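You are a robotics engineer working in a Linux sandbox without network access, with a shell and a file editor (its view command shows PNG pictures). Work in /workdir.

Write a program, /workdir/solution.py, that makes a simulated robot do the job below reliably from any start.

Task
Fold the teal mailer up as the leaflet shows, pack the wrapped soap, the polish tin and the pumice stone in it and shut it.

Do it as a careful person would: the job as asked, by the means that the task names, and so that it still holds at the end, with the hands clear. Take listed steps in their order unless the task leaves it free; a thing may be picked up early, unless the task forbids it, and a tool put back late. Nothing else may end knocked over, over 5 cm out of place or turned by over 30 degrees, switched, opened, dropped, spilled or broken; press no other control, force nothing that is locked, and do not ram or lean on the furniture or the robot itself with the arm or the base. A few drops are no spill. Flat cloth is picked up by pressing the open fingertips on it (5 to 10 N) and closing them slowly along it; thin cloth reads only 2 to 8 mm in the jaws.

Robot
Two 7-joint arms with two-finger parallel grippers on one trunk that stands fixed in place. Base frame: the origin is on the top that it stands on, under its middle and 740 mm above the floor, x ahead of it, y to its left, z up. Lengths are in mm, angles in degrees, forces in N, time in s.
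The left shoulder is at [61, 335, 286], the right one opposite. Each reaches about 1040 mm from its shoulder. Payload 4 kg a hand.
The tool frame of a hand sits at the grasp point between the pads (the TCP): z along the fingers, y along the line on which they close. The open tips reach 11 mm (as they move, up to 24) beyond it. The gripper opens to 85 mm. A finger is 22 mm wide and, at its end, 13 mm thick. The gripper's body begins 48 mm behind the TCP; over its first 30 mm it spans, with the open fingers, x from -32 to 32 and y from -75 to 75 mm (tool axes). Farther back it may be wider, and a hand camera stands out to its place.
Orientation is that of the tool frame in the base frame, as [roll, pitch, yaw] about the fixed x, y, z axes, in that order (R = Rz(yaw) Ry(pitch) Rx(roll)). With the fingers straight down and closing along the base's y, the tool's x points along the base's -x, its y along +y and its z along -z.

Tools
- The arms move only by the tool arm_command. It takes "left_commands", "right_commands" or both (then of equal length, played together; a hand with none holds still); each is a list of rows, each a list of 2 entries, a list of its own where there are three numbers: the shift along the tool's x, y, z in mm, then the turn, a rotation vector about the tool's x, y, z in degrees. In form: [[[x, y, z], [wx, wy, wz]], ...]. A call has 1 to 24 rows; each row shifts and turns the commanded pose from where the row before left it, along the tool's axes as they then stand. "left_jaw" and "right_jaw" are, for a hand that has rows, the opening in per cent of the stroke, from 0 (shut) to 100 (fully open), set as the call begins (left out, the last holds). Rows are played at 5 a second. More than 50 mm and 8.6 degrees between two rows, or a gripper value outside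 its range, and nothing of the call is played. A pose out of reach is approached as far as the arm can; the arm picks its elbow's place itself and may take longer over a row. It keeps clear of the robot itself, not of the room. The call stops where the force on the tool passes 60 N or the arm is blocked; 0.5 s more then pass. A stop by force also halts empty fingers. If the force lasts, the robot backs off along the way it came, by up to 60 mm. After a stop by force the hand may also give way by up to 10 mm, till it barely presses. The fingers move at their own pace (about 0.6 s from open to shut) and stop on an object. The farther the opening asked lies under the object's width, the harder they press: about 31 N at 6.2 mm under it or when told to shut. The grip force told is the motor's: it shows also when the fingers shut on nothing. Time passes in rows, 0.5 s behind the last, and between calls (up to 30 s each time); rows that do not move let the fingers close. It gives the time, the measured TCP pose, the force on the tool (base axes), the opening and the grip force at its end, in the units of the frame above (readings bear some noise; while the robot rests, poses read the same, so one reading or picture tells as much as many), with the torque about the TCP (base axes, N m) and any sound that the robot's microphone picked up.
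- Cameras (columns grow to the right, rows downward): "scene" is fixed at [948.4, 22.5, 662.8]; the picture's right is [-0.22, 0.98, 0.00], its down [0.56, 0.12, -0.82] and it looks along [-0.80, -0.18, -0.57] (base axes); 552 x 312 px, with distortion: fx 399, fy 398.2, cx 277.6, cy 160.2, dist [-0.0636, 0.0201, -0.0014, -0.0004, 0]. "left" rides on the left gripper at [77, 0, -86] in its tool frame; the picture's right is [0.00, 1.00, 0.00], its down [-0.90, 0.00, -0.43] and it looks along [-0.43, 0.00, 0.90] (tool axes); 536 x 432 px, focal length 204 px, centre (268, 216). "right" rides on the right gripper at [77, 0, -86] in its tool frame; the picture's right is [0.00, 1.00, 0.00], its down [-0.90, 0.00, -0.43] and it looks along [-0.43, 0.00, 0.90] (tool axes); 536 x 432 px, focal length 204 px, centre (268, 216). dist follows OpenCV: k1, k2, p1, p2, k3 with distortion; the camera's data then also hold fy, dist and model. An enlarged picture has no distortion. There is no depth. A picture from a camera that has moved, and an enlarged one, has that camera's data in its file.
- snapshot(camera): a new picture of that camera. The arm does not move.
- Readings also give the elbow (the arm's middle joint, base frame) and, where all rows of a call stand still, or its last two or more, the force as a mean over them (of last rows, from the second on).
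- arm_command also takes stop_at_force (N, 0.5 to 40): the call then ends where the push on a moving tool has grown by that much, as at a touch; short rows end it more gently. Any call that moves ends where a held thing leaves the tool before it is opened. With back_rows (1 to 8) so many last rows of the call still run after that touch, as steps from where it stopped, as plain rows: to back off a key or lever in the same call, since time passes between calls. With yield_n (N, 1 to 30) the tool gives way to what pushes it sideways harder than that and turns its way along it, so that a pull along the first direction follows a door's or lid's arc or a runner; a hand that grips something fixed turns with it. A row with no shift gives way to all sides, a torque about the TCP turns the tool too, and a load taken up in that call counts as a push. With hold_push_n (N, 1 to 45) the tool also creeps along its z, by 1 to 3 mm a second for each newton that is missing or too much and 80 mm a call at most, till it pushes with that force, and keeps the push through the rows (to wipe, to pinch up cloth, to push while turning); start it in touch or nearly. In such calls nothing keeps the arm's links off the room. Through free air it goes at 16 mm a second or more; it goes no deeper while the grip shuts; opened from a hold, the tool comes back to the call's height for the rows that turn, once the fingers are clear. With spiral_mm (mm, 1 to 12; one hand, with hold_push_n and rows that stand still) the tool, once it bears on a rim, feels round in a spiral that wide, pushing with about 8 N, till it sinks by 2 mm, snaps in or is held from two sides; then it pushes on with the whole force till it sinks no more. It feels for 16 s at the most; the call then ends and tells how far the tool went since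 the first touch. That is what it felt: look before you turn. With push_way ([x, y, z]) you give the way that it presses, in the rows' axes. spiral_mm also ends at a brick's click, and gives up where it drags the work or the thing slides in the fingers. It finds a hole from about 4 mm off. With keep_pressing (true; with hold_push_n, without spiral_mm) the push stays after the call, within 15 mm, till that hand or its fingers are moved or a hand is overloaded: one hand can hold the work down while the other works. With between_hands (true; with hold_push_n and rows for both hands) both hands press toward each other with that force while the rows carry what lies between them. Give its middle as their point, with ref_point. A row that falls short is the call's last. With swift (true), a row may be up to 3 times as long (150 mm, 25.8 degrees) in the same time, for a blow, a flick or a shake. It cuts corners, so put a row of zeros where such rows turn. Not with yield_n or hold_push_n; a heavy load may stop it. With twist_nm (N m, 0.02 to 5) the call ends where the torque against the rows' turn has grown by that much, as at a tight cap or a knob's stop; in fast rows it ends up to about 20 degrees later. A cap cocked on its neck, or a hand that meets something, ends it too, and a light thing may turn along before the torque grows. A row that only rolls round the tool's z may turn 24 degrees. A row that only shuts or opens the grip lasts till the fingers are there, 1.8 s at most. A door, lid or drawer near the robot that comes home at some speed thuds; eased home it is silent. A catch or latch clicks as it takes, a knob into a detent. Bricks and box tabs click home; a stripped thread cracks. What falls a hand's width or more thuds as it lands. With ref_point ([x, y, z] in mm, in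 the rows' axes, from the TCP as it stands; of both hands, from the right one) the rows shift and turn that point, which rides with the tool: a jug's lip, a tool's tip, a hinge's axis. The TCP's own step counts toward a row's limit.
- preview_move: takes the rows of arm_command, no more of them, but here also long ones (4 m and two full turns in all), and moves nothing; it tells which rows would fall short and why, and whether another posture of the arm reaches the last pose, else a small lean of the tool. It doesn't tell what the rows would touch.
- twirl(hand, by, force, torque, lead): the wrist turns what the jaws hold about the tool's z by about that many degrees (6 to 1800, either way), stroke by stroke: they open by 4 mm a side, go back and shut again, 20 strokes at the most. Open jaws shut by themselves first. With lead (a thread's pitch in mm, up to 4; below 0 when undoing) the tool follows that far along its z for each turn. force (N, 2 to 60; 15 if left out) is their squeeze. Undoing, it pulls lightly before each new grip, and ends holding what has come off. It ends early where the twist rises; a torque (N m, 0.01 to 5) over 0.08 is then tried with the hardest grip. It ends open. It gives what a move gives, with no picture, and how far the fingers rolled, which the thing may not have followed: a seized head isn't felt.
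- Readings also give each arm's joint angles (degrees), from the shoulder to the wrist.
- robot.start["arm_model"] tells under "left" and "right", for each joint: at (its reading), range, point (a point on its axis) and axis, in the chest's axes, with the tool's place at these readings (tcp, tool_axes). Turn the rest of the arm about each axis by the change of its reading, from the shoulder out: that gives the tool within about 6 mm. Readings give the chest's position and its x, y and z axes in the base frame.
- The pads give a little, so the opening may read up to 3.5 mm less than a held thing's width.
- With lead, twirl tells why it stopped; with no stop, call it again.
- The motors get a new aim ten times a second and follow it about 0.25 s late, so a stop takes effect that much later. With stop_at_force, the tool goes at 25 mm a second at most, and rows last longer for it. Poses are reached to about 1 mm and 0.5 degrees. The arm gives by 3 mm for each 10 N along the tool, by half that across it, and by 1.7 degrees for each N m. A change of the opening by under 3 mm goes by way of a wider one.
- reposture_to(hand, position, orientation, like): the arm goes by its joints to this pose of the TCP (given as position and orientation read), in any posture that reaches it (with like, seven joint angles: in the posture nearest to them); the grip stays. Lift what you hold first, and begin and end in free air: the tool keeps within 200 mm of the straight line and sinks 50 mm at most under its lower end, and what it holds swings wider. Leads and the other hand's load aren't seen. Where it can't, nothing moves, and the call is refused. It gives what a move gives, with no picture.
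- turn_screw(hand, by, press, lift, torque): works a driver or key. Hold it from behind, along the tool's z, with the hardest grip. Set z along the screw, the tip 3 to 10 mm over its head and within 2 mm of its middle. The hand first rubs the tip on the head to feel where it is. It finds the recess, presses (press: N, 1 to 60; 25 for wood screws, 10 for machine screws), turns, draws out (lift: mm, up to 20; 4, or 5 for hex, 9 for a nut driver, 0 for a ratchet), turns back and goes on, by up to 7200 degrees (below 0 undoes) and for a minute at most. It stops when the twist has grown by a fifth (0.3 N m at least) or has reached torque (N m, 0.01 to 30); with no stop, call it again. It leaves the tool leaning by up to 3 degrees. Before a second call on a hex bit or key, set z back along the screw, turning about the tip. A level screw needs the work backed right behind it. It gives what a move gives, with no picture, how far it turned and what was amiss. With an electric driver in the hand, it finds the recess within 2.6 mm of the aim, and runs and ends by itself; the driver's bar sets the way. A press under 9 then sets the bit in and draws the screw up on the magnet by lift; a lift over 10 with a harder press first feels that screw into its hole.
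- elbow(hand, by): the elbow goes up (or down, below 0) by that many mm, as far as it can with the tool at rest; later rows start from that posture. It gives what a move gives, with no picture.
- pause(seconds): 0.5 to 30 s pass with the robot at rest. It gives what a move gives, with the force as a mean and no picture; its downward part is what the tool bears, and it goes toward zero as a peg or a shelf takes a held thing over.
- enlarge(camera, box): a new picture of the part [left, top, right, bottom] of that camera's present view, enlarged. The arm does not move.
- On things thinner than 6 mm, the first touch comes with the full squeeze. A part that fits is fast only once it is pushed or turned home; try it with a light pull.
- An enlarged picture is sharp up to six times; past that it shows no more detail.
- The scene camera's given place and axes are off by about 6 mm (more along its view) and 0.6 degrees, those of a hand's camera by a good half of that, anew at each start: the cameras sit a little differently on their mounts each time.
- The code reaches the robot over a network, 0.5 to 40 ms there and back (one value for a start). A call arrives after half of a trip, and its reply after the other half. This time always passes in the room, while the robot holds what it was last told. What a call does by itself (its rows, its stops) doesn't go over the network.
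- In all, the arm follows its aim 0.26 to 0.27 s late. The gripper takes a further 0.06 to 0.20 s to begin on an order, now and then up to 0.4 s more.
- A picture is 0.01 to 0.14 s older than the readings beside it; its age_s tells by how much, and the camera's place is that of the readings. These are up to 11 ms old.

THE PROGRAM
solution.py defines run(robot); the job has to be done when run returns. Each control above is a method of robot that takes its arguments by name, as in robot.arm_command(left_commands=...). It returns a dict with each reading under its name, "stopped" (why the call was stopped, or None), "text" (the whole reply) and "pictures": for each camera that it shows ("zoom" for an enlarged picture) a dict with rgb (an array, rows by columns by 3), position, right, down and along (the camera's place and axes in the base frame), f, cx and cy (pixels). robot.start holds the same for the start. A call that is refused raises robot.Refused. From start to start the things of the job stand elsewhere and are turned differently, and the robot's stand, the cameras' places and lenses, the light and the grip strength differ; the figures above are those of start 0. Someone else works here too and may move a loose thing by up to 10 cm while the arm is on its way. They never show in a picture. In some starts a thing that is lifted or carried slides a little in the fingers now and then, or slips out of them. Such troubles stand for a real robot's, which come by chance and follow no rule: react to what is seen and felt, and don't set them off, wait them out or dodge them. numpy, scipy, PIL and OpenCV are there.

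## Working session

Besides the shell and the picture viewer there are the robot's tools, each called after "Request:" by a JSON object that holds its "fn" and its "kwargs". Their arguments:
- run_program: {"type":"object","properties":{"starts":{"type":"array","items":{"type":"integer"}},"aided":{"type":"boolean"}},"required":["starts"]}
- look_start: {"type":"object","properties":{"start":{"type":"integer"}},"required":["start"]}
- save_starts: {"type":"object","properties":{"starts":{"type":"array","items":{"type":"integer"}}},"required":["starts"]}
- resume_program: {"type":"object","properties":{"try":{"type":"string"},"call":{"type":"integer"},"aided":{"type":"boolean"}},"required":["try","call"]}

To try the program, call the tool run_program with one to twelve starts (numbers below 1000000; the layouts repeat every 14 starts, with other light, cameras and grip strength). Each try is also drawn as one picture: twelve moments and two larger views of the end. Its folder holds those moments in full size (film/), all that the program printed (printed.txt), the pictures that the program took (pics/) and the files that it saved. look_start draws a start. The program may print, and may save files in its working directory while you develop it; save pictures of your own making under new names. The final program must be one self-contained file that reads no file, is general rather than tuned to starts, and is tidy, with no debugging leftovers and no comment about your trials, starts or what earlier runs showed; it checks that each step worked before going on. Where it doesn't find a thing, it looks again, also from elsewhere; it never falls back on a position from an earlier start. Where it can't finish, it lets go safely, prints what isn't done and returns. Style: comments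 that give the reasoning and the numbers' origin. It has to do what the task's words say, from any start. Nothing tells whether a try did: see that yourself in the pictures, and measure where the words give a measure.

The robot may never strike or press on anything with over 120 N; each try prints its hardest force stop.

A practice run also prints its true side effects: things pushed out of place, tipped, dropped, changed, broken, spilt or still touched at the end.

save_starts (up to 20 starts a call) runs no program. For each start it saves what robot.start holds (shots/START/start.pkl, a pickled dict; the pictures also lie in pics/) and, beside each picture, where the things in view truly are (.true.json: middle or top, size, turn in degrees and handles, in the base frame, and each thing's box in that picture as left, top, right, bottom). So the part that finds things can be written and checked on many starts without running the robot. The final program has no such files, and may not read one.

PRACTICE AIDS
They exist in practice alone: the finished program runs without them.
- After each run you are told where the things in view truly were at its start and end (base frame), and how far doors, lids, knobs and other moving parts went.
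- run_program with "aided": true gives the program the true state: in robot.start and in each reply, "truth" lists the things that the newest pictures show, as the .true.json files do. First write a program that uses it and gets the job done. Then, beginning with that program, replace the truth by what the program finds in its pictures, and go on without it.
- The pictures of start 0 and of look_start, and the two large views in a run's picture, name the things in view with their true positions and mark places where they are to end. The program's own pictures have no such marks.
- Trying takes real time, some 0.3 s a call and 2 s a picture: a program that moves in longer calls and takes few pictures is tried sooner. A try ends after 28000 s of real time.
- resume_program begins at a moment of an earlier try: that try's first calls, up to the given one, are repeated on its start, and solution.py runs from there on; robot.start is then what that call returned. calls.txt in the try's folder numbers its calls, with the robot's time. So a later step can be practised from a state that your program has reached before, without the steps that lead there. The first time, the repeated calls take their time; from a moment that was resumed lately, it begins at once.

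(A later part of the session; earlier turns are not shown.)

```bash
cd /workdir && cat s/handle.py
```

```text
# ---------------------------------------------------------- holding and moving
def moved(frame, by):
    return shifted(frame[0], np.asarray(by, float)), *frame[1:]


def presses(**choices):
    """Holds with the shut fingers standing on flat card."""
    def frames(c):
        R = tool(c.camera, c.forward, c.side)
        on = tips_at((c.u, c.v, 3 - (SHUT @ R.T)[:, 2].min()), R, 0), 0, {}
        return [moved(on, 25 * Z), on]
    return options(frames, lambda c: (abs(c.forward) + abs(c.side)) / 100, lambda c: c, thickness=[0], **choices)


def astride(c):
    """The frames that take a standing wall between the fingers, 35 mm deep."""
    R = tool(c.camera, c.forward, c.side)
    on = tips_at((c.u, c.v, 26 + 11 * abs(R[2, 0])), R, c.thickness)
    return [(shifted(on, -55 * R[:, 2]), 60, {}), (on, 60, {}), (on, c.thickness, {})]


def pinches(sides=(), frames=astride):
    """Holds on the front wall, and on the finished side walls."""
    def some(**choices):
        return options(frames, lambda c: (abs(c.forward) + abs(c.side)) / 100, lambda c: c, **choices)
    return (some(u=(-70, -35, 35, 70), v=[-56.5], camera=(0, 180), forward=[0], side=(0, -15, 15, -30, 30), thickness=[3])
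            + some(u=[s * 100.3 for s in sides], v=(0, -20), camera=[-90], forward=(0, 15, 30), side=[0], thickness=[10]))


# How the hand may lean along a thing that it takes, and across it. Only the first three fit into the mailer.
LEANS = [(pitch, roll) for roll in (0, -12, 12) for pitch in (0, -15, 15, -30, 30, -42, 42)]


def grasp(lean, width):
    """In a thing's own frame: the fingers across it, their lowest corner 4 mm over the bench once they are shut on it."""
    R = tool(0, *lean[::-1])
    lowest_corner = 9 - 11 * abs(R[2, 0]) - width / 2 * abs(R[2, 1])
    return shifted(tips_at((0, 0, 9), R, width), R[:, 2] * (lowest_corner - 4) / -R[2, 2])


class Handler(Watch):
    """Takes holds, and moves the mailer and the goods about."""

    def __init__(self, rig):
        super().__init__(rig)
        self.load, self.attempted, self.packed = None, None, {}

    def follow(self, hand, frames, mm, deg=3, **how):
        return self.rig.move({hand: [self.M.pose(frame[0]) for frame in frames]}, mm, deg, **how)

    def ease(self, hand, frames, mm, deg=3, **how):
        """Follows frames that fold card. A crease takes under 5 N, so that a greater push means a jam."""
        if not self.follow(hand, frames, mm, deg, stop_at_force=22, **how):
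            raise Failed("the card jams")

    def sides(self):
        return [s for s in (1, -1) if ("inner", s) in self.locked]

    def let_go(self, *hands):
        for hand in hands:
            grip, self.grips[hand] = self.grips[hand], None
            if grip and grip.thickness:
                self.rig.bear(hand, 0)
                self.rig.jaws(hand, 44, 2)
                self.rig.shift(hand, -60 * self.rig.aim[hand][1][:, 2], mm=20)
                if "front" not in self.locked:
                    self.folds["front"] = 82
            elif grip:
                self.rig.shift(hand, 45 * Z, mm=15)
            if grip:
                self.rig.trail[hand] = []

    def approach(self, hand, poses, width=None):
        """Takes a hand to the first of some poses, with the other one out of their way unless it holds the mailer."""
        if self.grips[other(hand)]:
            return self.travel(hand, poses, width)
        self.make_way(other(hand), poses)
        try:
            self.travel(hand, poses, width)
        except Failed:
            self.make_way(other(hand), poses, room=330)
            self.travel(hand, poses, width)

    def hover(self, hand, option):
        """Brings a hand to an option's first frame and looks from there. False if the mailer is not where it was."""
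        before = self.M
        self.approach(hand, option.poses(before), option.frames[0][1])
        self.look(hand)
        return before.off(self.M.row)[0] < 14

    def take(self, hand, option):
        """Takes an option's hold, unless the hand has it."""
        rig, grip = self.rig, option.grip
        if self.grips[hand] != grip:
            self.let_go(hand)
            if not self.hover(hand, option):
                return False
            self.grips[hand] = grip
            self.follow(hand, option.frames[:2], 15 if grip.thickness else 6)
            if grip.thickness:
                rig.jaws(hand, 0, 4)
                self.folds["front"] = 90
        if grip.thickness and not 0.45 * grip.thickness < rig.width(hand) < grip.thickness + 2.5:
            raise Failed("the wall is not between the fingers")
        return True

    def route(self, goal, wish):
        """The first leg of the best way for the mailer to a place: cost, places, hand and hold. Another hand may do the second."""
        rest, flat = card(self.folds), self.folds.get("front", 0) < 45
        holds = presses(u=(-60, 0, 60), v=[0], camera=(0, -90, 180, 90), forward=(0, 25), side=(-25, 0, 25)) if flat else pinches(self.sides())
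        holds = [o for o in holds if gap(o.frames[-1][0], hull(60)[FINGERS:], rest) > 3]

        def hindrance(places):
            margins = self.card_margins(places, rest)
            return np.where((margins < np.minimum(0, margins[0] - 2)).any(0), PRICE, 0).sum()

        def leg(start, end):
            places = start.toward(end)
            costs = np.array([self.rate(o, places).max(1) + (start is self.M) * self.regrasp(o)[:, 0]
                              - 0.25 * np.array([end is goal and wish == (hand, o.grip) for hand in HANDS]) for o in holds])
            k, h = np.unravel_index(costs.argmin(), costs.shape)
            return SimpleNamespace(cost=costs[k, h] + hindrance(places), places=places, hand=HANDS[h], hold=holds[k])

        best = leg(self.M, goal)
        if best.cost > 1.2:
            places = self.places()[0]
            places = places[np.minimum(self.M.off(places), goal.off(places)) > 45]
            stops = (Frame(*row) for row in places[np.argsort(self.M.off(places) + goal.off(places))][:1500:3])
            stops = (stop for stop in stops if hindrance(self.M.toward(stop)) + hindrance(stop.toward(goal)) < best.cost - 0.5)
            for stop in itertools.islice(stops, 25):
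                first = leg(self.M, stop)
                first.cost += 0.5 + leg(stop, goal).cost if first.cost < best.cost else 0
                best = min(best, first, key=lambda way: way.cost)
        if best.cost == np.inf:
            raise Failed("the mailer can't be brought to its place")
        return best

    def bring(self, leg):
        rig, hand, goal = self.rig, leg.hand, Frame(*leg.places[-1])
        self.let_go(other(hand))
        if not self.take(hand, leg.hold):
            return
        if leg.hold.grip.thickness:
            rig.bear(hand, 0)
            held = self.M.local(rig.aim[hand])
            path = [shifted(Frame(*row).pose(held), 3 * Z) for row in self.M.toward(goal)] + [goal.pose(held)]
        else:  # Flat card follows the fingers that press on it by a good half of their way.
            rig.bear(hand, 30)
            path = [shifted(rig.aim[hand], (goal.c - self.M.c) * 1.7)]
        self.make_way(other(hand), path)
        rig.move({hand: path}, 14, 3)
        self.M = goal
        if not leg.hold.grip.thickness:
            self.let_go(hand)
        self.look(hand)

    def hold(self, hand, option, force):
        """Takes a hold and bears down on it. False if the mailer is not where it was."""
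        taken = self.take(hand, option)
        if taken:
            self.rig.bear(hand, force)
        return taken

    def prepare(self, works, holds=(), force=15, **how):
        """Plans a step, clears its place, brings the mailer there and holds it. Gives the working hand, which is ready, and its choice."""
        for turn in range(12):
            plan = self.choose(works, holds, reluctance=0.1 * turn, **how)
            hand, holder = plan.hand, other(plan.hand)
            used = [spread(plan.place.row, points)[0] for points in (plan.moving, plan.work.cloud, *([plan.hold.cloud] if holds else []))]
            leg = None if plan.place is self.M else self.route(plan.place, (hand, plan.work.grip) if plan.work.grip else (holder, holds and plan.hold.grip))
            if leg:
                used += list(spread(np.vstack([leg.places[1:], plan.place.row]), lowest(card(self.folds))))
            margins = dict(zip(OBSTACLES, self.margins(np.vstack(used))))
            blocking = min(THINGS, key=margins.get)
            if margins[blocking] < -2:
                self.set_aside(blocking, np.vstack(used))
            elif leg:
                self.bring(leg)
            else:
                self.attempted = plan.work.choice
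                self.let_go(*[h for h, option in ((hand, plan.work), (holder, plan.hold)) if not option or option.grip != self.grips[h]])
                if not holds:
                    return hand, plan.work.choice
                if (self.hold(hand, plan.work, 0) and self.hold(holder, plan.hold, force) if plan.work.grip
                        else self.hold(holder, plan.hold, force) and self.hover(hand, plan.work)):
                    return hand, plan.work.choice
        raise Failed("the mailer does not come to rest at a good place")

    # ---- the goods
    def holds(self, point):
        return len(self.sides()) == 2 and all(abs(self.M.inv(point)[:2]) < (95, 55))

    def note(self, name, frame):
        """What lies in the mailer is noted in its frame, and goes along with it."""
        self.packed.pop(name, None)
        if frame and self.holds(frame.c):
            self.packed[name] = Frame(*self.M.inv(frame.c)[:2], frame.yaw - self.M.yaw)
        super().note(name, None if name in self.packed else frame)

    def where(self, name):
        lying = self.packed.get(name)
        return Frame(*self.M.out(lying.c)[:2], self.M.yaw + lying.yaw) if lying else self.things[name]

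    def picks(self, name, lean):
        """The way to take a thing with the hand at that lean, and the turns of its frame that look the same."""
        length, width, _ = THINGS[name]
        on = shifted(grasp(lean, width), 7 * Z * (name in self.packed)), width + (12 if name in self.packed else 17), {}
        return Option([moved(on, 95 * Z), on], abs(lean[0]) / 70 + abs(lean[1]) / 15), table([0], [0], range(0, 360, 180 if length > width else 30))

    def best_picks(self, name):
        """For each lean, the cost for each hand and the frame that goes with it."""
        frame, cardboard, found = self.where(name), self.M.out(card(self.folds)), {}
        self.mark(name, 999)
        for lean in LEANS:
            option, turns = self.picks(name, lean)
            places = frame.row + turns
            costs = self.rate(option, places) + [shortfall(gap(option.poses(Frame(*row))[1], hull(option.frames[1][1])[FINGERS:], cardboard) - 2, 15)
                                                 for row in places]
            found[lean] = costs.min(1), [Frame(*row) for row in places[costs.argmin(1)]]
        self.note(name, frame)
        return found

    def spot(self, name, views, centre, far, height=0):
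        """Looks for a thing within `far` mm of a point."""
        boxed = far < 40 and self.holds(centre)
        for view in views * boxed:  # what the walls hide is not missing
            walls = [self.M.out(corners) for panel, corners in zip(PANELS, folded(CORNERS, self.folds)) if panel in self.locked]
            view.open *= view.shadow(walls) == 0
        looks = [likeness(view, name, self.tints, boxed) for view in views]
        frame, score = find(views, looks, name, Chart(centre, far + 64, 4), self.near & (size(BENCH.xy - centre[:2]) < far), height + 3 * boxed)
        if score > 0.35:
            self.note(name, frame)
        return score > 0.35

    def pick(self, name, hand, lean):
        """Takes up a thing. False if it has been moved so far that this has to be planned anew."""
        rig, (length, width, _), option = self.rig, THINGS[name], self.picks(name, lean)[0]
        aimed = self.best_picks(name)[lean][1][HANDS.index(hand)]
        self.let_go(*HANDS)
        self.approach(hand, option.poses(aimed), option.frames[0][1])
        for height, far in ((35, 140), (0, 30)):
            if not self.spot(name, [self.snap(hand), self.zoom(aimed.c, 150)], aimed.c, far):  # glare may blind one camera
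                self.seek(name)
                return False
            seen = self.where(name)
            seen = Frame(*seen.c[:2], aimed.yaw + (length > width) * wrap(2 * (seen.yaw - aimed.yaw)) / 2)
            if aimed.off(seen.row)[0] > 40:
                return False
            aimed, pose = seen, option.poses(seen)[1]
            rig.move({hand: [shifted(pose, Z * max(height, 22))]}, 20)
        if not rig.move({hand: [pose]}, 5, stop_at_force=10):
            raise Failed(f"the fingers came down on something at the {name}")
        rig.jaws(hand, 0, 4)
        self.note(name, None)
        rig.loaded, self.load = hand, (name, aimed, option)
        rig.shift(hand, 40 * Z, mm=12)
        self.check_load(name)
        return True

    def carries(self, name):
        return -7 < self.rig.width(self.rig.loaded) - THINGS[name][1] < 5

    def slid(self, name, view, lean):
        """How far a held thing is from where it was to be gripped. Its near end shows against the teal floor under it."""
        (p, R), (q, Q) = self.rig.pose(self.rig.loaded), grasp(lean, THINGS[name][1])
        middle, along, steps = p - R @ Q.T @ q, R @ Q[0], np.arange(-22, 23)
        teal = sample(view.vote, view.project(middle + np.outer(THINGS[name][0] / 2 + steps, along))[None])[0] > 0
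        return along * steps[teal.argmax()] * (teal[-1] and not teal[0])

    def check_load(self, name):
        if not self.carries(name):
            raise Failed(f"the {name} is not between the fingers")

    def unload(self):
        """After a failure: puts a held thing back where it was taken. One that has slipped out is looked for under the hand."""
        rig, hand, (name, frame, option) = self.rig, self.rig.loaded, self.load
        try:
            self.check_load(name)
            self.put(name, hand, option, frame)
        except Failed:
            if self.carries(name):
                raise
            rig.loaded = None
            self.note(name, Frame(*rig.aim[hand][0][:2], frame.yaw))
            self.seek(name)

    def put(self, name, hand, option, frame):
        poses = option.poses(frame)
        self.approach(hand, poses)
        self.set_down(name, hand, poses[1])
        self.note(name, frame)
        self.rig.move({hand: poses[:1]}, 20)

    def set_down(self, name, hand, pose, spare=12):
        """Lowers a held thing till it touches, at most `spare` mm above its pose, and lets go. Gives that height."""
        rig = self.rig
        if not rig.move({hand: [shifted(pose, spare * Z)]}, 10, stop_at_force=6):
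            raise Failed(f"the {name} comes down on something")
        self.check_load(name)
        rig.move({hand: [pose]}, 4, stop_at_force=6)
        rig.jaws(hand, THINGS[name][1] + 8)
        rig.loaded = None
        self.note(name, Frame(*pose[0][:2], bearing(np.cross(pose[1][:, 1], Z))))
        return max(0, rig.aim[hand][0][2] - pose[0][2])

    def seek(self, name):
        """Looks for a thing from all round its last place."""
        centre = self.where(name).c
        if not self.spot(name, self.round_trip(centre, 260), centre, 400):
            raise Failed(f"the {name} is not to be found")

    def set_aside(self, name, used):
        """Moves a thing to a free spot from which an upright hand can take it, away from the points that are `used`."""
        for _ in range(3):
            picks, frame, (length, width, _) = self.best_picks(name), self.where(name), THINGS[name]
            cardboard = self.M.out(lowest(card(self.folds)))
            used = np.vstack([used, cardboard])
            roomy = ndimage.distance_transform_edt(self.bare & self.near) * BENCH.step > length / 2 + 4
            spots = BENCH.xy[::6, ::6][roomy[::6, ::6]]
            places = (np.column_stack([spots, 0 * spots[:, 0]])[:, None] + table([0], [0], range(0, 360, 45))).reshape(-1, 3)
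            self.mark(name, 999)
            around = spread(places, lifted(outline(name) * (1, 1 + 50 / width), 5))  # with room for the fingers
            away, margins = cKDTree(used[:, :2]).query(around[..., :2])[0].min(1), self.margins(around)
            base = shortfall(away - 15, 130) + shortfall(margins[:, -len(THINGS):].min(1), 30) + crowding(margins) + frame.off(places * (1, 1, 0)) / 2000
            places, base = places[base < 3], base[base < 3]
            base += self.rate(self.picks(name, LEANS[0])[0], places).min(0)
            costs = np.array([self.rate(self.picks(name, lean)[0], places) + picks[lean][0][:, None] + base for lean in LEANS])
            self.note(name, frame)
            if costs.min(initial=np.inf) == np.inf:
                break
            k, h, i = np.unravel_index(costs.argmin(), costs.shape)
            if self.pick(name, HANDS[h], LEANS[k]):
                return self.put(name, HANDS[h], self.picks(name, LEANS[k])[0], Frame(*places[i]))
        raise Failed(f"the {name} can't be set aside")
```

```bash
cd /workdir && head -c 29000 s/steps.py
```

```text
# ---------------------------------------------------------------- the steps
def arc(angle, radius):
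    """Outward and up from a crease to a point on the outer face of a panel that is folded by that angle."""
    return radius * cs(angle) + 1.5 * sn(angle), 1.5 + radius * sn(angle) - 1.5 * cs(angle)


def on_tuck(u, slope, fold, radius, behind=0):
    """A point of the tuck flap, when the lid stands so many degrees up from lying back."""
    way = slope + fold
    return np.array([u, 63.4 + 109 * cs(slope) + radius * cs(way) + behind * sn(way), 62 + 109 * sn(slope) + radius * sn(way) - behind * cs(way)])


def hooking(frame, edge):
    """Frames that bring one pad down behind a flap with its upper edge at `edge`, and draw it forward to where `frame` pinches it."""
    (p, R), width, folds = frame
    end = p + R[:, 2] * tip_z(width)
    start = np.array([end[0], max(end[1], edge[1]) + 14, min(end[2], edge[2] - 18)])
    return [(pad_at(point, R, 60, V), 60, state) for point, state in ((start + 55 * Z, {}), (start, {}), (end, folds))]


def lid_at(slope):
    return {"back": 84, "lid": slope - 84}


class Job(Handler):
    """The leaflet's steps. Each one starts from the folds that were last seen, so that it can be tried again."""

    def measure(self, hand, name, angles):
        """Measures a fold, whose likeliest angles come first."""
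        self.look(hand, states=[{name: angle} for angle in angles])

    def pinch_flap(self, hand, frame):
        self.follow(hand, [frame] * 2, 8, jaws={hand: 0})
        if not 1.3 < self.rig.width(hand) < 6:
            raise Failed("the flap is not between the fingers")

    def bite(self, hand, outside, inside, inward, force):
        """Presses a pad, which just touches the bench, against the edge of a flat panel. Gives its shift from `inside`."""
        rig = self.rig
        self.follow(hand, [outside] * 4, 6)
        up, off = np.clip((rig.force(hand)[2] - 3) / 3, -0.5, 3), 1
        for _ in range(5):
            self.follow(hand, [moved(inside, inward * off + Z * up)] * 4, 4)
            felt = rig.force(hand)
            missing = force + 0.7 * max(0, felt[2]) + felt @ self.M.R @ inward  # the bench's friction takes a part
            if missing < 1.5:
                break
            off += min(3.5, 0.6 * missing)
            up += np.clip((felt[2] - 3) / 6, -0.3, 1)
        return inward * off + Z * up

    def fold_front(self, last):
        """A pad lifts the wall's edge by friction, gets under it and takes it round to the angle `last`.

        The first lift needs the holding hand in line with the pad, or the blank turns away. For the second it stands aside."""
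        first, lifting = self.folds.get("front", 0), last < 90

        def pad(c, angle, radius=None):
            out, up = arc(angle, radius or np.interp(angle, (0, 60, 120), (55, 46, 45)))
            R = tool(c.camera, np.interp(angle, (20, min(last, 100)), (5, c.forward)), c.side)
            up += 11 * abs(sn(c.side)) - np.interp(angle, (0, 10), (1, 0))
            return pad_at((c.u, -56.5 - out, up), R, 48, -V), 48, {"front": angle}

        def over(c):
            return [pad(c, angle) for angle in (8, 15, 30, 45, 60, 75, 90, 110, 130, 145, 160) if min(first - 15, 45) <= angle <= last]

        def frames(c):
            outside = pad(c, 0 if lifting else first - 12, 66)
            return [moved(outside, 25 * Z), outside] + over(c)

        works = options(frames, lambda c: abs(c.side) / (20 if lifting else 40) + c.forward / 100,
                        u=(-70, -40, 40, 70), camera=(0, 180), side=(0, -15, 15), forward=(5, 25))
        holds = presses(u=(-70, -45, -20, 20, 45, 70), v=[29 if lifting else 25], camera=(-90, -45, -135, 0, 180, 90),
                        forward=(0, -15 if lifting else 25), side=(0, -15, 15, -30, 30))
        hand, c = self.prepare(works, holds, 44, give=0, spacing=50 if lifting else 160)
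        self.follow(hand, frames(c)[:2], 6)
        if lifting:  # The crease yields at 12 degrees with 3.6 N at the edge, which takes a bite of 12 N.
            off = self.bite(hand, pad(c, 0, 66), pad(c, 0, 54), V, 13)
            self.follow(hand, [moved(pad(c, angle, 54), off) for angle in (10, 20, 30, 38)], 2.2)
            self.follow(hand, [pad(c, 30, 62), pad(c, 6, 64)], 8)
        self.follow(hand, over(c), 5)
        self.rig.call("pause", seconds=3 if lifting else 9)  # the crease creeps for about 10 s
        back = [pad(c, angle) for angle in np.linspace(last, last / 2 - 5, 4)] + [pad(c, last / 2 - 5, 66)] * lifting
        self.follow(hand, back + [moved(back[-1], 50 * Z)], 12)
        self.let_go(other(hand))
        if not lifting:  # the ears have met the end strips and are bent back
            self.folds.update({("front ear", s): -22 for s in (1, -1)})
        self.measure(hand, "front", (28, 0) if lifting else range(87, 10, -12))

    def raise_back(self):
        """The back wall has no free edge. So it is held flat, and the floor is tipped up by the front wall."""
        def tipped(c, angle):
            (p, R), hinge, turn = astride(c)[-1][0], np.array([c.u, -56.5, 1.5]), rot(U, -angle / 4)
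            p = hinge + 113 * (V - cs(angle) * V + sn(angle) * Z) + turn @ (p - hinge)
            return (p, turn @ R), 3, {"floor": angle, "back": angle, "front": 90 - 0.75 * angle}

        def frames(c):
            return astride(c) + [tipped(c, angle) for angle in range(16, 81, 16)] + [(*astride(c)[-1][:2], {"back": a}) for a in (8, 16, 28, 42)]

        holds = presses(u=(-80, -50, 50, 80), v=[88], camera=range(-135, 181, 45), forward=(-8, -16), side=(0, -20, 20, -40, 40))
        hand, c = self.prepare(pinches(frames=frames), holds, 30, overhang=45, shared=8)
        self.follow(hand, frames(c)[3:8], 12)
        self.rig.call("pause", seconds=9)  # with the wall under 33 degrees, the blank would rock over onto it
        self.rig.shift(other(hand), 22 * Z, mm=8)
        self.follow(hand, [tipped(c, 60), tipped(c, 45)], 12)
        self.rig.shift(other(hand), 110 * Z)
        self.grips[other(hand)] = None
        self.follow(hand, [tipped(c, angle) for angle in (30, 15, 0)], 12)
        self.folds["front"] = 90
        self.measure(other(hand), "back", (39, 46, 32, 24, 16, 8, 0))

    def fold_back(self):
        """A finger hooks behind a wing of the lid and stands it up. Then the hand pinches it and lays the wall over."""
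        first = self.folds["back"] + self.folds.get("lid", 0) * 0.6

        def hook(c, angle, behind=0):
            out, up = arc(angle, 156)
            R = tool(c.camera, 0, c.s * c.side)
            return pad_at((c.s * 116, 56.5 + out + behind, up - np.interp(angle, (30, 90), (22, 34))), R, 60, V), 60, {"back": angle}

        def held(c, angle):
            point = c.s * 116, 56.5 + 61 * cs(angle), 61 * sn(angle) + 62
            return tips_at(point, tool(c.camera, 0, c.s * c.side), 3), 3, {"back": angle, "lid": 90 - angle}

        def raising(c):
            return [moved(hook(c, first - 2, 18), 50 * Z), hook(c, first - 2, 18)] + [hook(c, angle) for angle in np.linspace(first, 80, 4)]

        def frames(c):
            return raising(c) + [held(c, angle) for angle in (90, 105, 120, 136, 152)] + [(*moved(held(c, 90), 80 * Z)[:2], {"back": 84, "lid": -27})]

        works = options(frames, lambda c: c.side / 100, s=(1, -1), camera=(0, 180), side=(0, 15, 30))
        hand, c = self.prepare(works, pinches(), 0, give=10, overhang=20, shared=9)
        self.follow(hand, raising(c), 12)
        self.pinch_flap(hand, held(c, 84))
        self.follow(hand, [held(c, 90)], 4)
        # Bearing on the wall's top keeps the floor down, so that the other hand can make room.
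        sunk = self.rig.bear(hand, 20)
        self.follow(hand, [moved(held(c, angle), sunk) for angle in (100, 110, 120)], 4)
        self.let_go(other(hand))
        self.make_way(other(hand), [self.M.pose(held(c, 152)[0])], room=170)
        self.follow(hand, [moved(held(c, angle), sunk) for angle in (130, 140, 152)], 4)
        self.rig.call("pause", seconds=8)
        self.follow(hand, [moved(held(c, angle), sunk) for angle in (138, 122, 109)], 8)
        self.rig.jaws(hand, 85)
        self.follow(hand, [moved(held(c, 90), 10 * Z), moved(held(c, 85), 90 * Z)], 15)
        self.folds.update({("back ear", s): -16 for s in (1, -1)})
        self.look(hand, states=[{"back": back, "lid": lid} for back in range(84, 0, -8) for lid in range(-28, 60, 11)])

    def fold_ear(self, wall, s):
        """The shut fingers sweep an ear round till it lies against its wall."""
        name, back = (wall + " ear", s), wall == "back"
        first = self.folds[name]

        def pushed(c, angle):
            camera = -np.interp(angle, (10, 100), (c.turn, 90 if back else c.turn))
            R = tool(90 + s * (camera - 90), np.interp(angle, (30, 150), (c.ahead, c.forward)), s * np.interp(angle, (10, 90, 150), (c.side, 0, c.last)))
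            at = s * (100 + np.interp(angle, (10, 60, 150), (46 if back else 38, 37, 40))), 71 if back else -79
            tip = touching(name, {**self.folds, **upright, name: angle}, at, R, SHUT)
            return tips_at(tip + Z * max(0, 7 - (tip + SHUT @ R.T)[:, 2].min()), R, 0), 0, {**upright, name: max(angle, first)}

        def frames(c):
            sweep = [pushed(c, angle) for angle in np.linspace(first, 166, 10)]
            behind = moved(sweep[0], V * (12 if back else -12))
            return [moved(behind, (s * 32, 0, 20)), behind] + sweep

        upright = {} if back else {"front": 90}
        choices = (dict(turn=(0, 45, 90), side=(0, 15, 30), ahead=(15, 30, 40), forward=(10, 25)) if back
                   else dict(turn=(90, -90), side=(0, 15), ahead=[0], forward=(0, -10)))
        works = options(frames, lambda c: (back * c.turn / 3 + c.side + c.ahead + c.last + abs(c.forward)) / 150, last=(0, 15), **choices)
        works = [o for o in works if not back or o.choice.turn < 90 or o.choice.ahead == 40]  # or the hand fouls the wing
        hand, c = self.prepare(works, pinches(self.sides()))
        self.ease(hand, frames(c), 10)
        self.rig.call("pause", seconds=2)
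        self.follow(hand, [moved(pushed(c, angle), up * Z) for angle, up in ((145, 0), (120, 6), (95, 16), (80, 60))], 16, 8)
        self.measure(hand, name, (93, 60, 30, 0))

    def right_back_wall(self, s):
        """Folding its ear lets the back wall sink. A push on the ear's upper edge stands it up again."""
        def frames(c):
            R = tool(90 - s * (c.turn + 90), c.forward, s * c.side)

            def pushed(wall, above=0):
                Q, t = placed({"back": wall, ("back ear", s): 90})["back ear", s]
                return tips_at(Q @ (s * 142, 103.2, 1.5) + t + (0, -4, above), R, 0), 0, {"back": min(wall, 90)}
            return [pushed(first, 20), pushed(first), pushed(80), pushed(90), pushed(93)]

        first = self.folds["back"] - 3
        works = options(frames, lambda c: (c.turn / 3 + c.side + c.forward) / 100, turn=(0, 45), side=(0, 15), forward=(10, 25))
        hand, c = self.prepare(works, pinches())
        self.follow(hand, frames(c), 4)
        self.rig.call("pause", seconds=8)
        self.rig.shift(hand, 30 * Z, mm=10)
        self.measure(hand, "back", range(84, 60, -5))

    def roll(self, s):
        """An end strip is lifted like the front wall, rolled over the ears, and pressed down till its tabs click into the floor."""
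        rig, strip = self.rig, [("outer", s), ("top", s), ("inner", s)]
        outer, top, inner = strip

        def outer_pad(c, crease, angle, radius, folds):
            out, up = arc(angle, radius)
            up += 11 * sn(c.forward) - np.interp(angle, (0, 5), (1, 0))
            return pad_at((s * (crease + out), np.interp(angle, (55, 100), (-28, -20)), up), tool(-90, c.forward, s * 5), 54, s * U), 54, folds

        def curl(c, angle, radius=62):
            return outer_pad(c, 167, angle, radius, {inner: angle})

        def lift(c, angle):
            return outer_pad(c, 103.5, 18 + 1.1 * angle, np.interp(angle, (0, 35), (104, 98)), {outer: angle, top: 45})

        def over(c, angle, fold, radius, lean):
            """The inner finger's back pushes the strip over. It stays close to the creases, or only the softest one would fold."""
            share = ramp(fold, 30, 92)
            R = tool(-90, c.forward + (19 - c.forward) * share, s * lean)
            folds = {outer: angle, top: max(0, fold - 25), inner: min(fold, 25)}
            tip = touching(inner, folds, (s * (170.5 + radius), 22 * share), R, FINGER * (1, -s * np.sign(R[0, 1]), 1))
            return pad_at(tip, R, 54, -s * U), 54, folds

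        def down(z, width, side=0, forward=38, fold=99):
            """Astride the wall, and leaning so far that the palm comes down on its top before the tips reach the floor."""
            return pad_at((s * 106, 28, z), tool(-90, forward, s * side), width, s * U), width, {outer: 90, top: 81, inner: fold}

        def lifting(c):
            return [moved(curl(c, 0, 75), 25 * Z), curl(c, 0, 75), curl(c, 40)] + [lift(c, angle) for angle in range(0, 76, 15)]

        def rolling(c):
            pushes = [over(c, *a) for a in ((28, 22, 42, c.side), (50, 28, 30, c.side), (72, 30, 14, c.side), (90, 33, 8, 20),
                                            (90, 55, 11, 25), (90, 75, 19, 25), (90, 92, 29, 25))]
            return [moved(pushes[0], 60 * Z), *pushes, down(41, 54, 22, 22, 15)]

        # The jaws close as the hand goes down, so that the inner fingertip keeps 42 mm from the wall's top and can't slip off the strip.
        closing = [down(36, 44, 14, 30, 35), down(33, 34, 5, 38, 55), down(31, 24, fold=70), down(31, 16, fold=85)]

        def measure(*states):
            self.look(hand, states=[dict(zip(strip, state)) for state in states])

        flat = bool(self.folds.get(outer, 0) < 22)
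        if flat and not self.sides():
            self.right_back_wall(s)
        works = options(lambda c: lifting(c) * flat + rolling(c) + closing[:3], lambda c: (c.forward + 15 - c.side) / 100, forward=(0, 15, 30), side=(0, 15))
        hand, c = self.prepare(works, pinches(self.sides()))
        if flat:
            self.follow(hand, lifting(c)[:2], 6)
            if self.folds.get(inner, 0) + self.folds.get(top, 0) < 12:
                off = self.bite(hand, curl(c, 0, 75), curl(c, 0), -s * U, 9)
                self.follow(hand, [moved(curl(c, angle), off) for angle in (10, 20, 30, 40, 50)], 4)
                self.follow(hand, [curl(c, 40, 72), curl(c, 6, 72)], 12)
            self.follow(hand, [curl(c, 6, 56), curl(c, 17, 53), curl(c, 30, 51)], 5)
            self.follow(hand, lifting(c)[3:], 7)
            self.follow(hand, [lift(c, 55), lift(c, 35), lift(c, 18)], 15)
            self.follow(hand, [moved(lift(c, 18), 45 * Z), rolling(c)[0]], 25, 8)
            measure((39, 12, 12), (20, 12, 12), (3, 12, 12), (0, 0, 0))
            if self.folds[outer] < 22:
                raise Failed("the end strip stayed down")
        rig.heard, stood = "", self.folds[outer] >= 80
        self.follow(hand, rolling(c)[:2], 25, 8)
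        self.ease(hand, rolling(c)[2:], 6, 4)
        for frame in closing:
            self.follow(hand, [frame], 5, 4, jaws={hand: frame[1]})
        self.follow(hand, [down(31, 11)] * 4, 6, jaws={hand: 0})
        rig.jaws(hand, 8)  # a light grip, in which the wall can slide
        if rig.width(hand) > 36:
            raise Failed("the end strip does not roll in")
        self.follow(hand, [down(10, 11)], 4, stop_at_force=16)
        for force in (28, 35, 42, 49):  # the tabs go in at 10 to 42 N
            if "click" not in rig.heard:
                rig.bear(hand, force)
        rig.bear(hand, 0)
        rig.jaws(hand, 44)
        rig.shift(hand, -80 * rig.aim[hand][1][:, 2], mm=20)
        measure((90, 81, 99), (52, 37, 70), (51, 52, 45), (70, 65, 70), (39, 12, 12))
        if self.folds[outer] < 80 or not ("click" in rig.heard or stood):
            raise Failed("the side wall's tabs did not catch")
        self.folds.update({outer: 90, top: 81, inner: 99, ("front ear", s): 90, ("back ear", s): 90, "front": 90})
        self.locked |= {*strip, ("front ear", s), ("back ear", s), "front"}

    def lay_in(self, name, s):
        """The goods lie side by side across the floor. The hand can't get near a side wall, so it sets them down farther in."""
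        rig, width = self.rig, THINGS[name][1]

        def frames(c, off=0):
            u = s * (51 - width / 2) if s else 2
            lowered = Frame(u, 5 - off, c.turn).pose(shifted(grasp(c.lean, width), Z * (6 if s else 17))), width + 8, {}
            return [moved(lowered, (85 if s else 70) * Z), lowered]

        for _ in range(4):
            picks = self.best_picks(name)
            works = options(frames, lambda c: picks[c.lean][0] + abs(c.lean[0]) / 50, lean=LEANS[:3], turn=(90, -90))
            if min(picks[lean][0].min() for lean in LEANS[:3]) > 1.5:
                self.set_aside(name, self.M.out(card(self.folds)))
                continue
            hand, c = self.prepare(works, give=2)
            if self.pick(name, hand, c.lean):
                break
        else:
            raise Failed(f"the {name} can't be taken")
        self.approach(hand, [self.M.pose(frame[0]) for frame in frames(c)])
        self.check_load(name)
        self.look(hand)
        above, lowered = frames(c, self.slid(name, self.views[0], c.lean) @ self.M.R @ V)
        self.follow(hand, [above], 20)
        height = self.set_down(name, hand, self.M.pose(lowered[0]), spare=24)
        self.follow(hand, [above], 20)
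        self.inspect(name, hand, self.M.out(lowered[0][0]), height)

    def inspect(self, name, hand, near, height=0):
        self.look(hand)
        if not self.spot(name, self.views[:1], near, 30, height):
            self.seek(name)

    def stowed(self, name):
        """Whether a thing lies in the mailer, clear of where the lid's wings and tuck flap go down."""
        if name not in self.packed:
            return False
        points = self.packed[name].out(lifted(outline(name), 0))
        return abs(points[:, 0]).max() < 87 and points[:, 1].min() > -48

    def push_out(self, name, s):
        """One pad pushes a thing toward its side wall. The hand leans away from that wall, so the other finger passes over the thing."""
        width, lying = THINGS[name][1], self.packed[name]

        def frames(c):
            R = tool(c.camera, c.forward, -25 * s)
            first, last = ((pad_at((s * u, lying.c[1], 11 + 11 * abs(R[2, 0])), R, 58, -s * U), 58, {}) for u in (s * lying.c[0] - width / 2 - 4, 79 - width))
            return [moved(first, 85 * Z), first, last]

        hand, c = self.prepare(options(frames, lambda c: abs(c.forward) / 50, camera=(90, -90), forward=(0, 15, -15)), give=2)
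        above, first, last = frames(c)
        self.approach(hand, [self.M.pose(frame[0]) for frame in frames(c)], 58)
        self.look(hand)
        self.follow(hand, [above, moved(first, 20 * Z)], 20)
        self.ease(hand, [first, last], 5)
        self.follow(hand, [moved(last, -15 * s * U), moved(above, 15 * Z)], 15)
        self.inspect(name, hand, self.M.out(s * (79 - width / 2) * U))

    def leaves_room(self, name, s):
        """False while a thing lies square on its own side and is still to be pushed out."""
        (length, width, _), lying = THINGS[name], self.packed.get(name)
        return bool(lying) and not (0 < s * lying.c[0] < 75 - width / 2 and (length == width or abs(cs(lying.yaw)) < 0.3))

    def slope(self):
        return self.folds.get("back", 0) + self.folds.get("lid", 0)

    def fold_wing(self, s):
        """A wing is pinched and turned square to the lid; then one finger lays it against the lid."""
        name, slope = ("wing", s), self.slope()
        Q, t = placed(self.folds)[name]

        def on_lid(u, along, off, slope):
            return np.array([s * u, 62 + along * cs(slope) - off * sn(slope), 62 + along * sn(slope) + off * cs(slope)])

        def turned(c, angle):
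            point = on_lid(92 + 38 * cs(angle), 68, 38 * sn(angle), 90 - c.lean)
            return tips_at(point, tool(90 - s * (90 + angle), -c.lean), 3), 3, {**lid_at(90 - c.lean), name: angle}

        def pushed(u, along, off, slope, lean, angle):
            return pad_at(on_lid(u, along, off + 11, slope), tool(-90, -lean), 40, s * U), 40, {**lid_at(slope), name: angle}

        def pushing(c):
            return [pushed(90, 65, 24, 70, c.lean, 95), pushed(70, 58, 20, 66, 5, 135), pushed(56, 50, 12, 60, 0, 160), pushed(49, 48, 4, 52, 0, 170)]

        def turning(c):
            if flat:
                return hooking(turned(c, c.first), Q @ (s * 116, 210.5, 0) + t) + [turned(c, angle) for angle in np.linspace(c.first, 98, 5)]
            around = pushed(130, 65, 24, slope, c.lean, self.folds[name])
            return [moved(around, 60 * Z), around]

        flat = self.folds.get(name, 0) < 45
        works = options(lambda c: turning(c) + pushing(c), lambda c: (22 - c.lean) / 50 + (c.first - 22) / 100, lean=(8, 15, 22), first=(22, 36))
        hand, c = self.prepare(works, pinches(self.sides()))
        self.ease(hand, turning(c)[:3], 15)
        if flat:
            self.pinch_flap(hand, turning(c)[3])
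            self.ease(hand, turning(c)[4:], 8, 7)
        self.ease(hand, pushing(c), 7, 5, jaws={hand: 40})
        self.rig.call("pause", seconds=1.5)
        self.follow(hand, [moved(pushing(c)[2], (s * out, -ahead, up)) for out, ahead, up in ((5, 20, 10), (40, 45, 25), (55, 45, 90))], 16)
        self.look(hand, states=[{name: angle, "lid": lid} for angle in range(96, -5, -16) for lid in (-22, -16, -28, -34)])

    def fold_tuck(self):
        """The tuck flap is pinched and turned forward, which lays the lid back."""
        edge = on_tuck(0, self.slope(), self.folds.get("tuck", 0), 54)

        def held(c, slope, fold):
            R = tool(c.camera, slope + fold - 90, c.side)
            return tips_at(on_tuck(c.u, slope, fold, 24 + 11 * abs(sn(c.side))), R, 3), 3, {**lid_at(slope), "tuck": fold}

        def frames(c):
            return hooking(held(c, 66, 20), edge) + [held(c, *a) for a in ((66, 20), (50, 55), (38, 82), (28, 107))]

        works = options(frames, lambda c: abs(c.side) / 50 + abs(c.u) / 200, u=(0, -30, 30), camera=(0, 180), side=(0, -15, 15))
        hand, c = self.prepare(works, pinches(self.sides()))
        self.ease(hand, frames(c)[:3], 15)
        self.pinch_flap(hand, frames(c)[3])
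        self.ease(hand, frames(c)[4:], 8, 5)
        self.rig.call("pause", seconds=2)
        self.follow(hand, [held(c, 60, 55)], 10, 5)
        self.rig.jaws(hand, 70, 2)
        self.rig.shift(hand, -70 * self.rig.aim[hand][1][:, 2], mm=20)
        self.look(hand, states=[{"tuck": angle, "lid": lid} for angle in range(53, -5, -13) for lid in (-22, -16, -28, -34)])

    def shut(self):
        """A finger on the tuck flap swings the lid over, keeps the flap bent till it is behind the front wall, and presses the lid home."""
        slope, fold = self.slope(), self.folds["tuck"]

        def rim(c):
            R = tool(90 - 90 * c.s, c.forward, c.s * 25)
            on = tips_at((c.s * 105.5, 0, 65) + 3 * R[:, 0], R, 0), 0, {}
            return [moved(on, 25 * Z), on]

        def swung(c, slope, fold, lean):
            point = on_tuck(c.u, slope, fold, 36, np.interp(slope + fold, (120, 200), (7, 1.5))) + Z * 11 * abs(sn(c.side))
            return pad_at(point, tool(c.camera, lean, c.side), 50, -V), 50, {"back": 88, "lid": slope - 88, "tuck": fold}

        def home(c, slope, lean):
            point = c.u, 63 + 70 * cs(slope) + 1.5 * sn(slope), 62 + 70 * sn(slope) - 1.5 * cs(slope) + 11 * abs(sn(c.side))
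            return pad_at(point, tool(c.camera, lean, c.side), 62, V), 62, {"back": 90, "lid": slope - 90, "tuck": 95}

        def frames(c):
            if slope > 150:  # the flap is in already
                return [moved(home(c, slope, 8), 50 * Z)]
            behind = *moved(swung(c, slope, fold, 0), 22 * np.array([0, sn(slope + fold), -cs(slope + fold)]))[:2], {}
            swing = (62, 55, 0), (80, 72, 0), (95, 92, 0), (110, 106, 0), (130, 114, 3), (146, 118, 8), (156, 115, 16)
            return [moved(behind, 45 * Z), behind] + [swung(c, *a) for a in swing if a[0] > slope - 8]

        works = options(frames, lambda c: abs(c.side) / 50 + abs(c.u) / 200, u=(0, -30, 30), camera=(0, 180), side=(0, -15, 15))
        holds = options(rim, lambda c: c.forward / 100, lambda c: c, s=(1, -1), forward=(0, 15), thickness=[0])
        hand, c = self.prepare(works, holds, 30)
        self.ease(hand, frames(c), 7)
        self.ease(hand, [home(c, 165, 8), home(c, 173, 4), home(c, 178, 2)], 5, jaws={hand: 62})
        self.rig.bear(hand, 10)
        self.rig.shift(hand, 90 * Z, mm=15)
        self.let_go(other(hand))
        self.look(hand, states=[{"lid": lid, "tuck": tuck} for lid, tuck in ((96, 83), (80, 95), (92, 58), (65, 60), (40, 55), (10, 55), (-20, 55))])

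    def stages(self):
        """The steps, each with its name, its means and its test. Within a stage an earlier step is done again if it has come undone."""
        def step(name, done, do, *arguments):
            return SimpleNamespace(name=name, done=done, do=functools.partial(do, *arguments), tries=0)

        def at(name, least):
            return lambda: self.folds.get(name, 0) >= least

        def side(s, word):
            return [*(step(f"fold the {word} {wall} ear", at((wall + " ear", s), 70), self.fold_ear, wall, s) for wall in ("front", "back")),
                    step(f"roll the {word} side wall", lambda: s in self.sides(), self.roll, s)]

        def packing(name, s):
            return [step(f"pack the {name}", lambda: self.stowed(name), self.lay_in, name, s),
                    step(f"push the {name} aside", lambda: self.leaves_room(name, s), self.push_out, name, s)][:2 if s else 1]

        return [
            [step("find the mailer and the goods", lambda: self.bare is not None, self.survey)],
            [step("lift the front wall", at("front", 17), self.fold_front, 60), step("fold the front wall", at("front", 70), self.fold_front, 160)],
            [step("raise the back wall", at("back", 20), self.raise_back), step("fold the back wall", at("back", 72), self.fold_back)],
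            side(1, "first"), side(-1, "second"), sum(map(packing, THINGS, (1, -1, 0)), []),
            [step("fold the first wing", at(("wing", 1), 80), self.fold_wing, 1), step("fold the second wing", at(("wing", -1), 80), self.fold_wing, -1),
             step("fold the tuck flap", at("tuck", 35), self.fold_tuck),
             step("shut the lid", lambda: self.slope() > 172 and self.folds["tuck"] > 70, self.shut)],
        ]

    def withdraw(self, hand):
        """Frees a hand from the card. It may be hooked under a flap, so it goes back the way it came before it rises."""
        rig = self.rig
        if self.grips[hand]:
            return self.let_go(hand)
        back = rig.trail[hand][::-1]
        if hand != rig.loaded and 1 < rig.width(hand) < 30:
            rig.jaws(hand, 44)
        if back and not rig.move({hand: back}, 10, 6, stop_at_force=18) and hand != rig.loaded:
            rig.jaws(hand, 85)
        if rig.aim[hand][0][2] < 150:
            rig.shift(hand, -60 * unit(rig.aim[hand][1][:, 2] - Z), mm=10, stop_at_force=25)

    def recover(self):
        """After a failure: frees the hands, the holding one last, gets rid of a load, and sees how things stand."""
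        for hand in sorted(HANDS, key=lambda hand: bool(self.grips[hand])):
            with contextlib.suppress(Failed):
                self.withdraw(hand)
            self.rig.trail[hand] = []
        with contextlib.suppress(Failed):
            if self.rig.loaded:
                self.unload()
            if self.M:
                self.reassess()

    def attempt(self, step):
        self.attempted, step.tries = None, step.tries + 1
        try:
            step.do()
            if not step.done():
                raise Failed("it did not hold")
        except Failed as failure:
            print(f"Could not {step.name}: {failure}")
            self.tried.append(self.attempted)
            self.recover()

    def complete(self, stage):
        """Gives each step up to four tries, in another way if there is a good one."""
        self.tried = []
        while not all(step.done() for step in stage):
            step = next(step for step in stage if not step.done())
            if step.tries == 4:
                return False
            self.attempt(step)
        return True

    def stand_clear(self):
        for hand in HANDS:
            with contextlib.suppress(Failed):
                self.let_go(hand)
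                if self.M:
                    self.make_way(hand, [(self.M.out(100 * Z), tool(0))], room=260)


def run(robot):
    job = Job(Rig(robot))
    stages = job.stages()
    for i, stage in
```

```bash
cd /workdir && tail -c +29001 s/steps.py; (OMP_NUM_THREADS=1 python3 dev/sim.py 0 6 7 1 3 4 8 > /tmp/simA.txt 2>&1 &) ; (OMP_NUM_THREADS=1 python3 dev/sim.py 2 13 5 9 10 11 12 > /tmp/simB.txt 2>&1 &)
```

```text
 enumerate(stages):
        if not job.complete(stage):
            print("Not done:", ", ".join(step.name for later in stages[i:] for step in later if not step.done()))
            break
    job.stand_clear()
```

```bash
cd /workdir && ./b && cat dev/tail.py | head -70 && cat sm lg
```

```text
built

import time, sys, traceback, os
RESUME=globals().get('RESUME'); STOP=globals().get('STOP',99); N0=globals().get('N0')
LOG=open('log.txt','w',buffering=1)
def log(*a): print(*a,file=LOG)
def short(c): return c and ' '.join(f'{k[:3]}={v}' for k,v in vars(c).items() if k not in('force','thickness'))
KEY={'front':'fw','back':'bw','lid':'l','tuck':'tf'}
for s_,c_ in((1,'r'),(-1,'l')):
    for n_,k_ in(('front ear','fe'),('back ear','be'),('outer','ow'),('top','wt'),('inner','iw'),('wing','lw')): KEY[n_,s_]=c_+k_
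class Tap:
    def __init__(s,robot): s.r=robot; s.n=0; s.start=robot.start; s.Refused=robot.Refused; s.T={}; s.A={}; s.job=None; s.t=0; s.pics=0; s.take(robot.start)
    def take(s,r):
        ch=[]
        for t in r.get('truth') or []:
            s.T[t['name']]=t
            if t['name'].startswith('teal mailer ') and 'now' in t:
                k=''.join(w[0] for w in t['name'][12:].split())
                if abs(s.A.get(k,0)-t['now'])>1.5: ch.append(f"{k}={t['now']:.0f}"); s.A[k]=t['now']
        return ' '.join(ch)
    def tm(s):
        t=s.T.get('teal mailer'); M=s.job.M
        return f"dM={M.inv([*t['centre'][:2],0])[:2].round().astype(int).tolist()},{t['yaw']-M.yaw:.1f}"+(f",tilt{t['tilt']}" if t['tilt'] else '') if t and M else ''
    def __getattr__(s,name):
        f=getattr(s.r,name)
        def call(**k):
            s.n+=1
            try: r=f(**k)
            except s.Refused as e: log(s.n,name,'REFUSED',e); raise
            ch=s.take(r); s.t=r.get('time',s.t)
            fr=[x for x in traceback.extract_stack()[:-1] if x.name not in('call','move','follow','shift','jaws','<lambda>','<listcomp>','<genexpr>')][-1]
            if name in('arm_command','pause'):
                M=s.job.M or Frame(0,0,0); out=[]
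                for h in HANDS:
                    if h+'_commands' in k or name=='pause':
                        R=Rotation.from_euler('xyz',r[h+'_orientation'],degrees=True).as_matrix(); w=r[h+'_width']
                        out.append(f"{h[0].upper()}{M.inv(r[h+'_position']+R[:,2]*tip_z(np.clip(w,0,85))).round().astype(int).tolist()} F{(np.array(r[h+'_ft_force'])@M.R).round().astype(int).tolist()} w{w:.1f}".replace(', ',','))
                    elif size(np.array(r[h+'_ft_force']))>4: out.append(f"({h[0]}F{(np.array(r[h+'_ft_force'])@M.R).round().astype(int).tolist()})".replace(', ',','))
                for h in HANDS:
                    if h+'_commands' in k and not r['stopped'] and fr.name!='bear' and getattr(s,'want',{}).get(h) is not None and len(k[h+'_commands'])<24 and size(s.want[h]-r[h+'_position'])>9: out.append(f"OFF{((r[h+'_position']-s.want[h])@M.R).round().astype(int).tolist()}M{r[h+'_moment']} "+'|'.join(l[:120] for l in r['text'].split('\n') if not l.startswith(('left_','right_','time','chest'))))
                heard=r['text'].split('heard')[1].split('\n')[0] if 'heard' in r['text'] else ''
                log(s.n,f"{s.t:.0f}s {fr.name}",*out,s.tm(),ch,heard,('STOP '+r['stopped']) if r['stopped'] else '','REACH' if 'out of reach' in r['text'] else '')
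            elif name=='reposture_to' or name=='elbow' and abs(r[k['hand']+'_joint angles'][2])>12: log(s.n,name,k['hand'],np.round(r[k['hand']+'_joint angles']).astype(int).tolist(),r['stopped'] or '')
            elif name=='preview_move':
                if 'fall short' in r['text']: log(s.n,'preview',r['text'][:260].replace('\n',' '))
            elif name in('snapshot','enlarge'):
                s.pics+=1; s.job.raw.append((s.n,k['camera'],list(r['pictures'].values())[0],dict(s.job.rig.now,pictures=None,truth=None),r.get('truth')))
            return r
        return call
_mv=Rig.move
def move(s,paths,*a,**k):
    s.robot.want={h:p[-1][0] for h,p in paths.items()}; return _mv(s,paths,*a,**k)
Rig.move=move
_Job=Job
class Job(_Job):
    def __init__(s,rig):
        s.raw=[]; s.k=0; rig.robot.job=s; s.tap=rig.robot; super().__init__(rig)
    def choose(s,*a,**k):
        t=time.process_time(); p=super().choose(*a,**k)
        log(f'   plan {p.cost:.2f} at {p.place.row[0]} {"stay" if p.place is s.M else ""} {p.hand} [{short(p.work.choice)}] hold [{p.hold and short(p.hold.choice)}] {time.process_time()-t:.1f}s'); return p
    def look(s,*h,fn=None,**k):
        n=len(s.raw); before=(s.M.row[0],dict(s.folds),set(s.locked)); t=time.process_time()
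        try: return fn() if fn else super().look(*h,**k)
        finally:
            A={''.join(w[0] for w in n[12:].split()):t['now'] for n,t in s.tap.T.items() if n.startswith('teal mailer ') and 'now' in t}
            log(f'   look#{s.tap.n} {s.M.row[0]} {s.tap.tm()} share {getattr(s,"share",0):.2f}',*[f"{KEY.get(n,n)}={a:.0f}/{A.get(KEY.get(n),np.nan):.0f}" for n,a in s.folds.items() if n not in s.locked],f'{time.process_time()-t:.1f}s')
            raw=[(a,b,dict(c,rgb=cv2.imencode('.png',np.array(c['rgb']))[1]),d,e) for a,b,c,d,e in s.raw[n:]]
            pickle.dump(dict(before=before,k=k,raw=raw,T=s.tap.T,mounts=s.mounts,tints=s.tints,after=(s.M.row[0],s.folds)),open(f'look{s.tap.n:04d}.pkl','wb')); del s.raw[:]
    def note(s,name,frame):
        super().note(name,frame); t=s.tap.T.get(name)
        if frame and t and traceback.extract_stack()[-2].name in('spot','survey'): log('   see',name,frame.row[0],'true',t['centre'],t['yaw'])
#!/bin/bash
# sm RUN... : summary of attempts, failures and big forces
for r in "$@"; do echo "## $r"; awk '/^===/{k=$2; name=$0; sub(/ call.*/,"",name); sub(/=== /,"",name)} /^FAILED/{print name " :: " $0} /packed \(/{pk=$0} {if(match($0,/ F\[[-0-9,]*\]/)&&$3!="bear"&&$3!="bring"&&$3!="bite"){split(substr($0,RSTART+3,RLENGTH-4),f,","); m=sqrt(f[1]^2+f[2]^2+f[3]^2); if(m>mx[name]){mx[name]=m; ln[name]=$1" "$3}}} END{for(n in mx) if(mx[n]>24 && n!~/front wall|back wall/) print "   force",n,int(mx[n]),ln[n]; print pk}' runs/$r/log.txt | cut -c1-190; done
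#!/bin/bash
# lg RUN fromstep [tostep]
awk -v a=$2 -v b=${3:-$2} '/^===/{k=$2} k>=a&&k<=b' /workdir/runs/$1/log.txt | grep -v " settle \| travel .*[0-9] *$" | sed 's/  */ /g; s/dM=//; s/, /,/g; s/; the commanded pose is now the measured one//' | cut -c1-${W:-170}
```

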